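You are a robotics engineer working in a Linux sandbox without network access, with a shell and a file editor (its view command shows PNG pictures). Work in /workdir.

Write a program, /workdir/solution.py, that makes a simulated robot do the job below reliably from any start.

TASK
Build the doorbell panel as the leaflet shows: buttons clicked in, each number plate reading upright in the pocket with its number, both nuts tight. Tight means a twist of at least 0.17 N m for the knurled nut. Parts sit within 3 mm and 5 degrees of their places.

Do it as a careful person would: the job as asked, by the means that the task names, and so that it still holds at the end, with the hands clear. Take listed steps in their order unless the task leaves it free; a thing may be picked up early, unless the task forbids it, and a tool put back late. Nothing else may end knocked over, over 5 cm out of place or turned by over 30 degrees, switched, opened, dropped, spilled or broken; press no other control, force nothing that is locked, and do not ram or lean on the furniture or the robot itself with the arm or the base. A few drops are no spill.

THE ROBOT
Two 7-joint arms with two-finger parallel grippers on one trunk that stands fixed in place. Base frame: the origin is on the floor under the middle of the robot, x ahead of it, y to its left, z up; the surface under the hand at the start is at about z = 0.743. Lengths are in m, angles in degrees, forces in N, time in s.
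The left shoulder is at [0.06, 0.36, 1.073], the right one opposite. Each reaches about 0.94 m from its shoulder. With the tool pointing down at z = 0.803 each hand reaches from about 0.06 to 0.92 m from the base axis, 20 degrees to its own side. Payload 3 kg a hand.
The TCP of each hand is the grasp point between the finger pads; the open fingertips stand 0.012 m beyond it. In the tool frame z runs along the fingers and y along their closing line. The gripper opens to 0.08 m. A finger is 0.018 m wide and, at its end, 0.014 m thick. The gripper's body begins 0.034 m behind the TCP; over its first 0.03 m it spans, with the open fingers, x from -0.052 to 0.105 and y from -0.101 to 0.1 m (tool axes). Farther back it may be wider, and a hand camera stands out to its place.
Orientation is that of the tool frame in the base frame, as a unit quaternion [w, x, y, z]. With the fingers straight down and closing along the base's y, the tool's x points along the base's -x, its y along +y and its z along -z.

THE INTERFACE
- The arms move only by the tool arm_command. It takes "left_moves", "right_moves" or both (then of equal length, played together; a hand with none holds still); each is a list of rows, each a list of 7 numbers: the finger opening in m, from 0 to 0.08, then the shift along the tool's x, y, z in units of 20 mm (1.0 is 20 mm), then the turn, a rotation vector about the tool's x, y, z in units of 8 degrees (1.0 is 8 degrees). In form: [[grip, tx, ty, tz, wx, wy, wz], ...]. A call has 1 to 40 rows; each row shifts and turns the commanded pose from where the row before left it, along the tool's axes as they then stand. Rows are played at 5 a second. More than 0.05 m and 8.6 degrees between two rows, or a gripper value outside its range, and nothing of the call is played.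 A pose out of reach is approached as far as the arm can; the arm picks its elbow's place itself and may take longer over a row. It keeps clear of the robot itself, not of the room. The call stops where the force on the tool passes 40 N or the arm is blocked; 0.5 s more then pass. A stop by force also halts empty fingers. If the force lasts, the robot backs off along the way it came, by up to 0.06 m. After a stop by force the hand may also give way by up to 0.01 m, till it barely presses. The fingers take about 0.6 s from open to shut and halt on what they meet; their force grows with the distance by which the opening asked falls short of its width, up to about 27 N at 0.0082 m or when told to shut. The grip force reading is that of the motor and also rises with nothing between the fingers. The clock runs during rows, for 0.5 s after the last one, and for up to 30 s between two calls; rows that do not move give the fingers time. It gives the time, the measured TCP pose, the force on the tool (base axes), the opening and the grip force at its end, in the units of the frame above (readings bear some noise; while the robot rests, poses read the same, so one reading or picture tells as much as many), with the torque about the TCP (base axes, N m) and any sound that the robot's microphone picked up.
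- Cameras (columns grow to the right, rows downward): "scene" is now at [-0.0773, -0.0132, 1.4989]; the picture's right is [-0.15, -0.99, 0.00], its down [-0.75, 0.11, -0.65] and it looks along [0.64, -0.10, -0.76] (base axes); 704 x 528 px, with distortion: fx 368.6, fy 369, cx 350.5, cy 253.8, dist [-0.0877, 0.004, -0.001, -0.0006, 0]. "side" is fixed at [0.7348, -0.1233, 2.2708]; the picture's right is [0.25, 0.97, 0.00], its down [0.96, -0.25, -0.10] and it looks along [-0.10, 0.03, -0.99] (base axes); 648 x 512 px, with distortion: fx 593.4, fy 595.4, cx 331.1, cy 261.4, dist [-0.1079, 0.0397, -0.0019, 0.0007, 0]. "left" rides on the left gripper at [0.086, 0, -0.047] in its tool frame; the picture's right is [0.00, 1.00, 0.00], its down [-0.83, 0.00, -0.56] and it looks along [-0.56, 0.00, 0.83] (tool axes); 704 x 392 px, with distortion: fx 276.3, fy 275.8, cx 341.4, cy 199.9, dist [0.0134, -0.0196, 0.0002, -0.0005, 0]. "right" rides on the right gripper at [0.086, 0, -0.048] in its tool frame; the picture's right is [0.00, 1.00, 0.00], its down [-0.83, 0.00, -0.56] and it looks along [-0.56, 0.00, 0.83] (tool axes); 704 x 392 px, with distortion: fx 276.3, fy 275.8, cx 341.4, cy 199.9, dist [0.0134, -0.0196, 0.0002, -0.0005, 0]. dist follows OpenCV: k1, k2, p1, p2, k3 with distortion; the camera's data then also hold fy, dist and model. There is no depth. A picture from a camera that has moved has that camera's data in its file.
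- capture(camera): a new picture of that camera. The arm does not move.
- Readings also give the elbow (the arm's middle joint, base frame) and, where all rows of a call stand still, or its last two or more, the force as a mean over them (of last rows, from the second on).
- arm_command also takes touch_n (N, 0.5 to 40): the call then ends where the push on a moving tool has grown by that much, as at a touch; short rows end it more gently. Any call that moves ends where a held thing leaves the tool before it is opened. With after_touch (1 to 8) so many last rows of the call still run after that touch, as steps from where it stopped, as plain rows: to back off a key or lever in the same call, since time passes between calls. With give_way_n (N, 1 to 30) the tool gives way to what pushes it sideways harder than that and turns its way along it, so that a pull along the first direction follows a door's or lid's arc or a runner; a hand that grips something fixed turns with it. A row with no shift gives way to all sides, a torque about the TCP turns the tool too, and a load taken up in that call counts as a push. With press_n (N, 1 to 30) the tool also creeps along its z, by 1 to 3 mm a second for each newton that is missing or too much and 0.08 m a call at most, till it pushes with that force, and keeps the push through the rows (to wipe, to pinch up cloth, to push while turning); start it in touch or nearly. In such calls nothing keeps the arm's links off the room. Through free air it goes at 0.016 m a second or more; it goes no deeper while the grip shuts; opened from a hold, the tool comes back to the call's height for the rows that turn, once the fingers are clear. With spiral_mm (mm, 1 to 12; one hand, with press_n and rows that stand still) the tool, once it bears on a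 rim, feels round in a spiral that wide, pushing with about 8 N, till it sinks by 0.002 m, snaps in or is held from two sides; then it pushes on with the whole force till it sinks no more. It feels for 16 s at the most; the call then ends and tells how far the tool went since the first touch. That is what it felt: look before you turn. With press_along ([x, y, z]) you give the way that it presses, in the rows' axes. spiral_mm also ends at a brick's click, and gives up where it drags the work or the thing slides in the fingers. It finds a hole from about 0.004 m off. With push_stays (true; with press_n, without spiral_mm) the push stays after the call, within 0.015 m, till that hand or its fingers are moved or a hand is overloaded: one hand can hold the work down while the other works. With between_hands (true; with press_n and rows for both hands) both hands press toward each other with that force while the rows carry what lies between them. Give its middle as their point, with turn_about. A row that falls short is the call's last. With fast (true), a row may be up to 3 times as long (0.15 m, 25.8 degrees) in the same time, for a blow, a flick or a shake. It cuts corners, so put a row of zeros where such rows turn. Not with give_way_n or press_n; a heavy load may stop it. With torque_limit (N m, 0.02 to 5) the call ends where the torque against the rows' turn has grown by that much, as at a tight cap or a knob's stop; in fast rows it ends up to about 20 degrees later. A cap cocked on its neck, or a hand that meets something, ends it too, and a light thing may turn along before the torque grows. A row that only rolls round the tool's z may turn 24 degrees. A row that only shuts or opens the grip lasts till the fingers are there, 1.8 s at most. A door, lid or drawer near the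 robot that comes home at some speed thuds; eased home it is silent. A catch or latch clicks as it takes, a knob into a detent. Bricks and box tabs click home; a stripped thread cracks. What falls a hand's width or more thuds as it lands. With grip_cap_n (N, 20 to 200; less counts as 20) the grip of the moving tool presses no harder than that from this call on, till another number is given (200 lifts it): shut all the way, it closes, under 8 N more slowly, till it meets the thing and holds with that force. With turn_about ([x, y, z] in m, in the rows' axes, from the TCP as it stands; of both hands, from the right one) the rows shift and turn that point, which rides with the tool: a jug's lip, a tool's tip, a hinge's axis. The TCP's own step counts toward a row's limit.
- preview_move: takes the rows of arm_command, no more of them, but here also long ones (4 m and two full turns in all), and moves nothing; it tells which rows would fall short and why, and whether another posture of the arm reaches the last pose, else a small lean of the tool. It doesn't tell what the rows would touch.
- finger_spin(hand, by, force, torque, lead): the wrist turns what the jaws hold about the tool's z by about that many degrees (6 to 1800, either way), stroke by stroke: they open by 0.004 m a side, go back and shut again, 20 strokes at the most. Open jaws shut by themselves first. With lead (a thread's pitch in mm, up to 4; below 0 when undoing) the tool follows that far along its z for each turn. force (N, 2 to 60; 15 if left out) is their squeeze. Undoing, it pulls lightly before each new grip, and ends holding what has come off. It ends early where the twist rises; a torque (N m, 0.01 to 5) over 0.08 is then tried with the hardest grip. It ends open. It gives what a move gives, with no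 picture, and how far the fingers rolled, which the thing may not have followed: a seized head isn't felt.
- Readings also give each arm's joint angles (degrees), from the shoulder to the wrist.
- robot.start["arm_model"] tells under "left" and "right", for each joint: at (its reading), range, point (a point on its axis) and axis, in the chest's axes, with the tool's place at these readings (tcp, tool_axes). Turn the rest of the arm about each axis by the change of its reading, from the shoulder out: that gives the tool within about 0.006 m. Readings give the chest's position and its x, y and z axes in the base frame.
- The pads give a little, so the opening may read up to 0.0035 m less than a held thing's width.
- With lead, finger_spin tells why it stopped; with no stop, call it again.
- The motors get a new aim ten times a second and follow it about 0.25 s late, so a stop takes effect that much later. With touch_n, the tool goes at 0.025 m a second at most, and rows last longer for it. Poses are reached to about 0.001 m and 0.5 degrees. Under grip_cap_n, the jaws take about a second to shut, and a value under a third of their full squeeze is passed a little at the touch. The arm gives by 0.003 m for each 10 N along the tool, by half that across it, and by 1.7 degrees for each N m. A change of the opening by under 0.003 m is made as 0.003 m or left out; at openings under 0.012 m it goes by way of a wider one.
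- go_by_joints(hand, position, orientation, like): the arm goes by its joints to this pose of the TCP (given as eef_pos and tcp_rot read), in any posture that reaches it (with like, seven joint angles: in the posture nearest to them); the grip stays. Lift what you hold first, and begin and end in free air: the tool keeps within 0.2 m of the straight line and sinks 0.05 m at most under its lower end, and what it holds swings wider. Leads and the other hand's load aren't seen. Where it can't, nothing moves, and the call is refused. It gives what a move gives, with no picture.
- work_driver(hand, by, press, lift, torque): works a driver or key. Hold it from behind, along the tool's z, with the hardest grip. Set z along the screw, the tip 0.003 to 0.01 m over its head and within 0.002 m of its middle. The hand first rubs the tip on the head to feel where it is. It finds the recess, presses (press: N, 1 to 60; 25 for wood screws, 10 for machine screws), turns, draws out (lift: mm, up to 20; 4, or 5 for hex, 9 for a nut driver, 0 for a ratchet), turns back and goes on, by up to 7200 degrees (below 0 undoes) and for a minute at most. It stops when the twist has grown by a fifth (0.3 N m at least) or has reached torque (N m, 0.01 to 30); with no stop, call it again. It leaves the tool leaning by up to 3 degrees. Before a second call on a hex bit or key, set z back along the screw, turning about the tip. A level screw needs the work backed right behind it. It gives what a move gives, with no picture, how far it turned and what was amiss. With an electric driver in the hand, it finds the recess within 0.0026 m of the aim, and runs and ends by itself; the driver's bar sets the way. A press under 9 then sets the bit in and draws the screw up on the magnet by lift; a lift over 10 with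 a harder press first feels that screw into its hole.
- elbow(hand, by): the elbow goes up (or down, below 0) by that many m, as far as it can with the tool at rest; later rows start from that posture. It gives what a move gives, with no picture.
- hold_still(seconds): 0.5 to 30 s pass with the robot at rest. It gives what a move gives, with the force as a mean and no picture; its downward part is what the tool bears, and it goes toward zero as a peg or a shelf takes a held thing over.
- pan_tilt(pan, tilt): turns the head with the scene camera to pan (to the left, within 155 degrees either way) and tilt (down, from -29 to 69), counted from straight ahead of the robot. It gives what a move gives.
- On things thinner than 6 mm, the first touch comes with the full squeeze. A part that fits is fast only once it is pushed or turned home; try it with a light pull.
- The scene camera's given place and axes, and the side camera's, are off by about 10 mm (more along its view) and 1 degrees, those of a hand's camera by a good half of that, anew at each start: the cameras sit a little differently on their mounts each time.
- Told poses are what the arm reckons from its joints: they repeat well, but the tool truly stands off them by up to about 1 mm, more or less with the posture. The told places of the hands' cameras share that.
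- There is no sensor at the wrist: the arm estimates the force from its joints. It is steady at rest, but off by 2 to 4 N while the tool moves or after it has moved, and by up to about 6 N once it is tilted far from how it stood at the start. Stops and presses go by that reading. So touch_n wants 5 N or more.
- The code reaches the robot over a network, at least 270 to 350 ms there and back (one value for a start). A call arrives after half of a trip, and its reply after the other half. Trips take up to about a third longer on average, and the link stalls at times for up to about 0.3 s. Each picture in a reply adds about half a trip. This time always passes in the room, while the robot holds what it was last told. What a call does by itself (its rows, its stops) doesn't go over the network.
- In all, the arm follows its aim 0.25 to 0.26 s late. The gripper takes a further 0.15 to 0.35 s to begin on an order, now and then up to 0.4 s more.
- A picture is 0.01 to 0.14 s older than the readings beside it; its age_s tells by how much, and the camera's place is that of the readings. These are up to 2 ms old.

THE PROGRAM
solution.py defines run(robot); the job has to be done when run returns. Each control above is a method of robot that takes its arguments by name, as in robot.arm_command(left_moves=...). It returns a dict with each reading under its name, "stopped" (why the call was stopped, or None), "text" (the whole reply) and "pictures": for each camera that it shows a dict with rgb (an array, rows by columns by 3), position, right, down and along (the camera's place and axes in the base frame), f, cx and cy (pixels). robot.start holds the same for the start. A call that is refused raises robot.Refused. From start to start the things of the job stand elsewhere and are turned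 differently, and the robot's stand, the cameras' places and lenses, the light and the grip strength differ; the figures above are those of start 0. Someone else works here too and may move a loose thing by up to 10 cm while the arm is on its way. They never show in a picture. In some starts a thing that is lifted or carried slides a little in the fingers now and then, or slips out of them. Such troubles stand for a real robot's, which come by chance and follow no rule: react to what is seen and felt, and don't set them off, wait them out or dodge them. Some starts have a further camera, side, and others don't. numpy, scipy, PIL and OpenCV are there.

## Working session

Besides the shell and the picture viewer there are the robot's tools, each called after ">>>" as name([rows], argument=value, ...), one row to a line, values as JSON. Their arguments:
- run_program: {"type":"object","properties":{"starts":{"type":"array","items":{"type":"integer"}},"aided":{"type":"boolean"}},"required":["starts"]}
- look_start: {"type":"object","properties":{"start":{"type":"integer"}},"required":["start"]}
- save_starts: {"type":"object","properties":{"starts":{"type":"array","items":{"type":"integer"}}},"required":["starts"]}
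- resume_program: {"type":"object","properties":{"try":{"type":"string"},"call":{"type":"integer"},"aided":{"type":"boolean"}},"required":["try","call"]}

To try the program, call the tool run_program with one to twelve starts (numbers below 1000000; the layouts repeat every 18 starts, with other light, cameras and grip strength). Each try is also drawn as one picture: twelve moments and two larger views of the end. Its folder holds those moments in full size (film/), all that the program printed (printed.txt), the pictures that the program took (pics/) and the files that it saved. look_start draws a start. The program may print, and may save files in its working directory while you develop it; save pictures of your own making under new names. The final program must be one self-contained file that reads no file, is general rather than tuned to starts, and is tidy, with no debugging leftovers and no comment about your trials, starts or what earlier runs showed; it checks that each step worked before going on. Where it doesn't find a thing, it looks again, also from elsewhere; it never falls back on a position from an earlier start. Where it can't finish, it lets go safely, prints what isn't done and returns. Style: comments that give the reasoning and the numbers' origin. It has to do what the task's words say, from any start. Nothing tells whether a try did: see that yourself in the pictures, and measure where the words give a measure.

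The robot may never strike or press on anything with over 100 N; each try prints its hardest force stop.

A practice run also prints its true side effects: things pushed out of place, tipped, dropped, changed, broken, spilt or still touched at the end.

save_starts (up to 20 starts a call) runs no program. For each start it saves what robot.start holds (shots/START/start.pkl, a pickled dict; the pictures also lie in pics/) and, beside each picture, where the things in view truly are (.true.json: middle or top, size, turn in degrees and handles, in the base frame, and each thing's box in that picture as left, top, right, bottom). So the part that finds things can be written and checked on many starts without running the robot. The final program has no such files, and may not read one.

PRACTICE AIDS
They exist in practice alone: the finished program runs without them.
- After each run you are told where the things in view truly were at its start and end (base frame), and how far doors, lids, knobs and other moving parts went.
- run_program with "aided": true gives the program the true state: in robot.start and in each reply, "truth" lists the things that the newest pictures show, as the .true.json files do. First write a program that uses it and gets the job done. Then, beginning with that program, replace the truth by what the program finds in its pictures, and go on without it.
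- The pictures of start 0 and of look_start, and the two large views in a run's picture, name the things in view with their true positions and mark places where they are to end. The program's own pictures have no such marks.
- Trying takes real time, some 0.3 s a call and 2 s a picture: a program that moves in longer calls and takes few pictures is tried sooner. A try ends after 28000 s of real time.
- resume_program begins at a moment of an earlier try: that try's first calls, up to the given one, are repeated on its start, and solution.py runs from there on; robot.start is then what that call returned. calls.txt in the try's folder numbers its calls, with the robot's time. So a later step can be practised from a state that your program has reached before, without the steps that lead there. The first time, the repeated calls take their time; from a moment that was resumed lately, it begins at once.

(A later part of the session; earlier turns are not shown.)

View /workdir/tmp/ends.png

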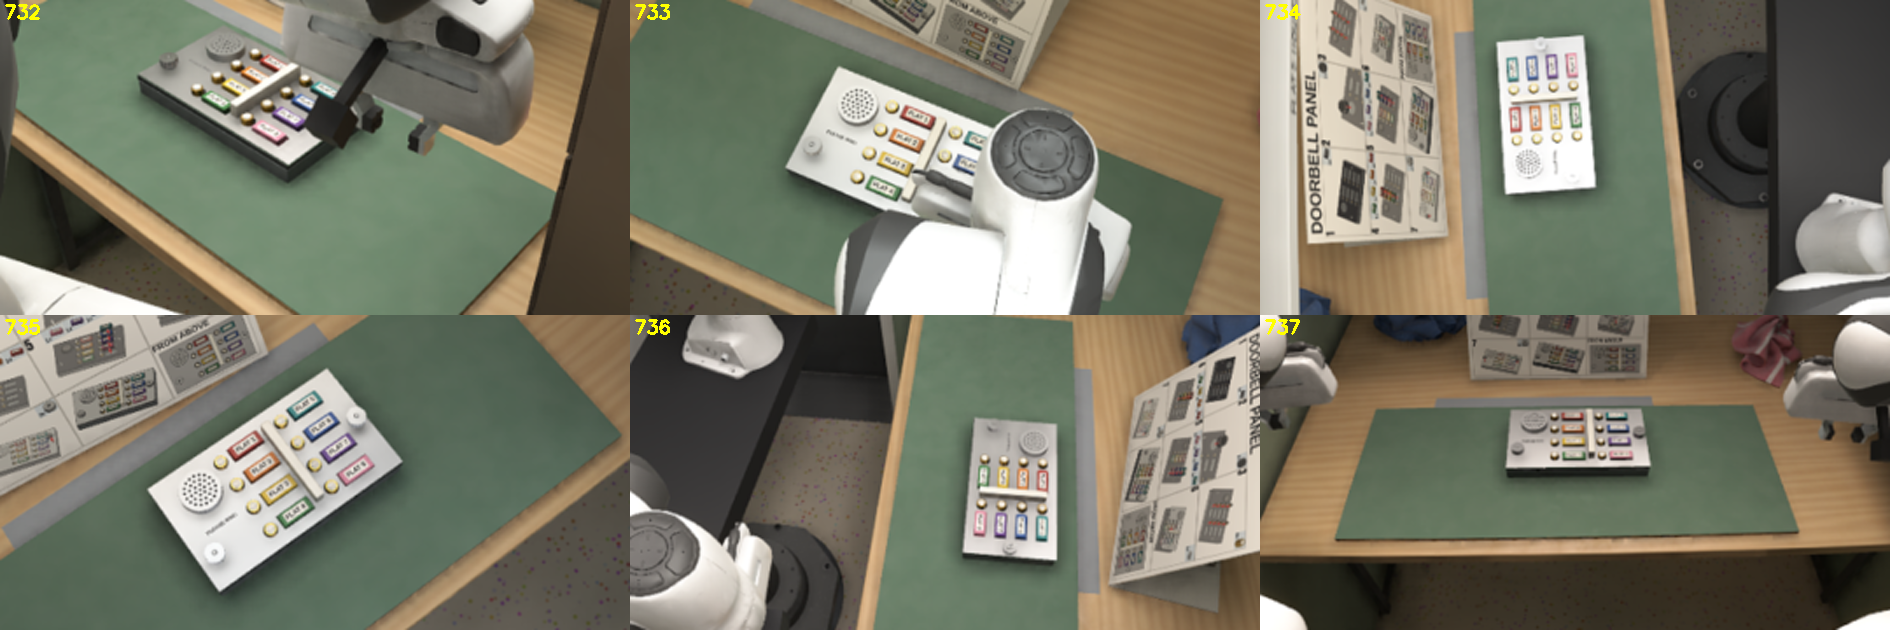

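View /workdir/tmp/ends_big.png

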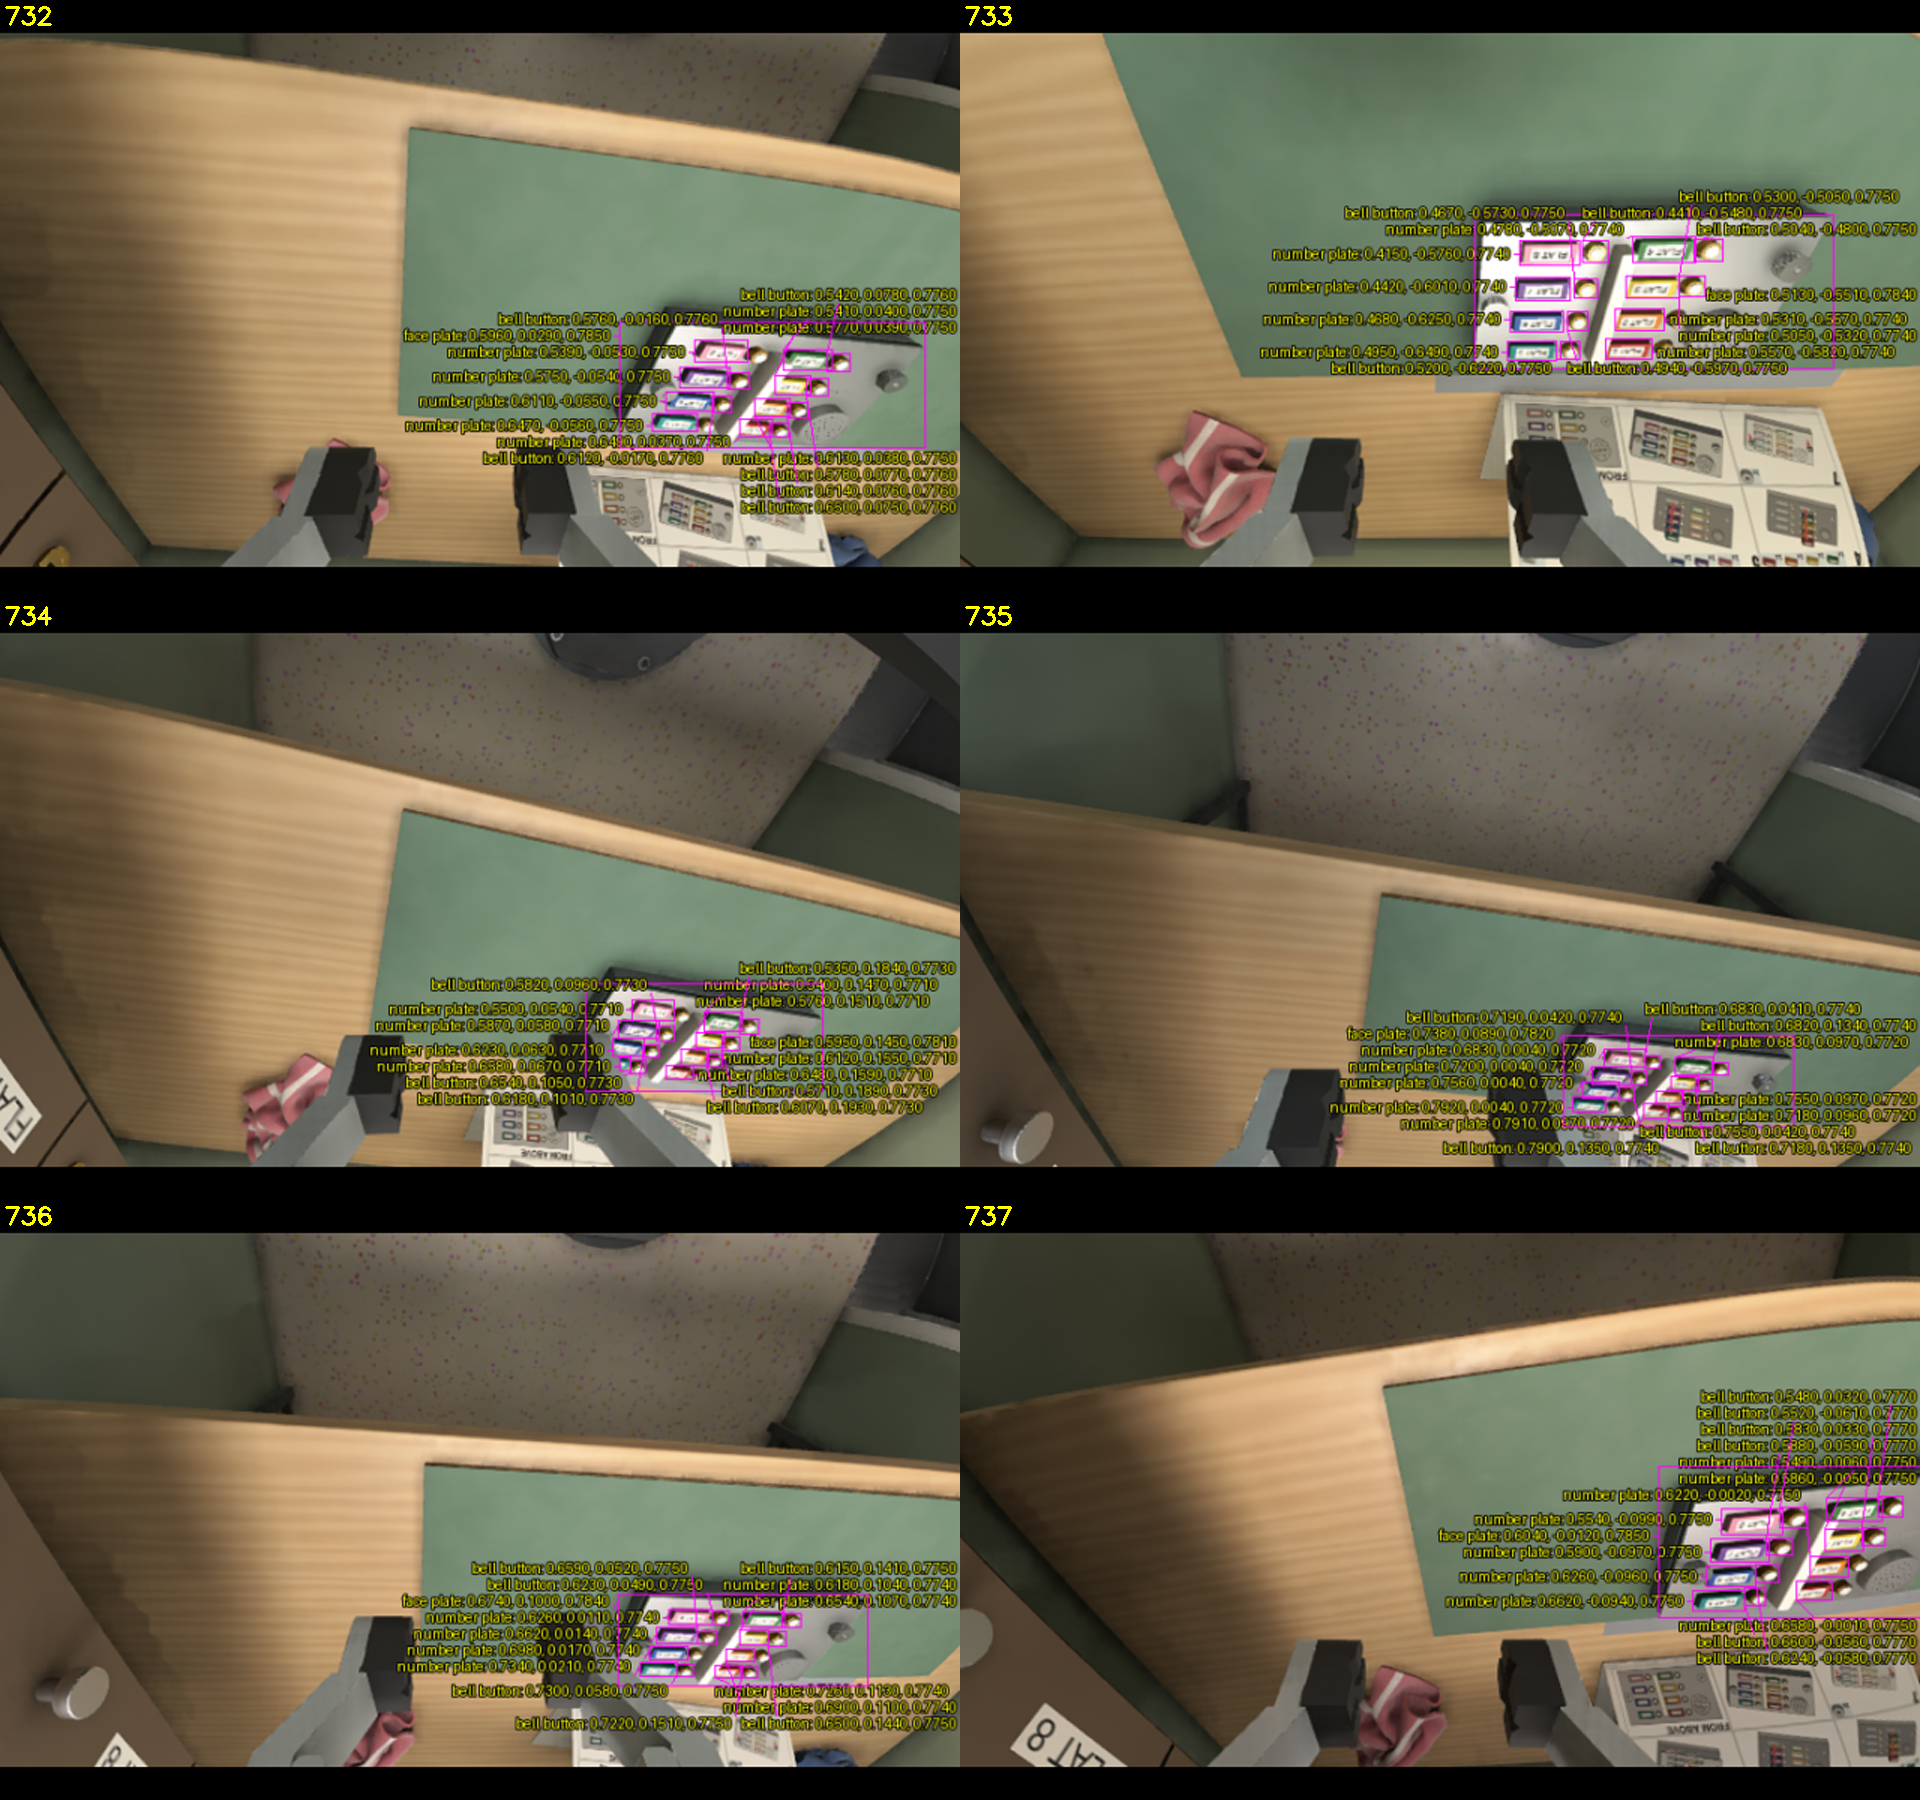

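```bash
cd /workdir && md5sum solution.py runs/04[67]_start*/solution.py | awk '{print $1}' | sort | uniq -c && python3 -m py_compile solution.py && echo compiles; grep -n -E "open\(|pickle|imwrite|imread|#dev|truth" solution.py; echo "slips: $(cat runs/04[67]_start*/printed.txt | grep -c slipped) in $(grep -l slipped runs/04[67]_start*/printed.txt | wc -l) tries"; cat runs/04[67]_start*/printed.txt | grep slipped | sort | uniq -c; grep -l -E "Not done|Stopped" runs/04[67]_start*/printed.txt | wc -l
```

```text
     19 8ef3d1cee9df45cc52197229a8a920eb
compiles
slips: 13 in 9 tries
      8 Trying again: the button slipped out of the fingers.
      1 Trying again: the face plate slipped out of the fingers.
      3 Trying again: the nut slipped out of the fingers.
      1 Trying again: the plate 5 slipped out of the fingers.
0
```

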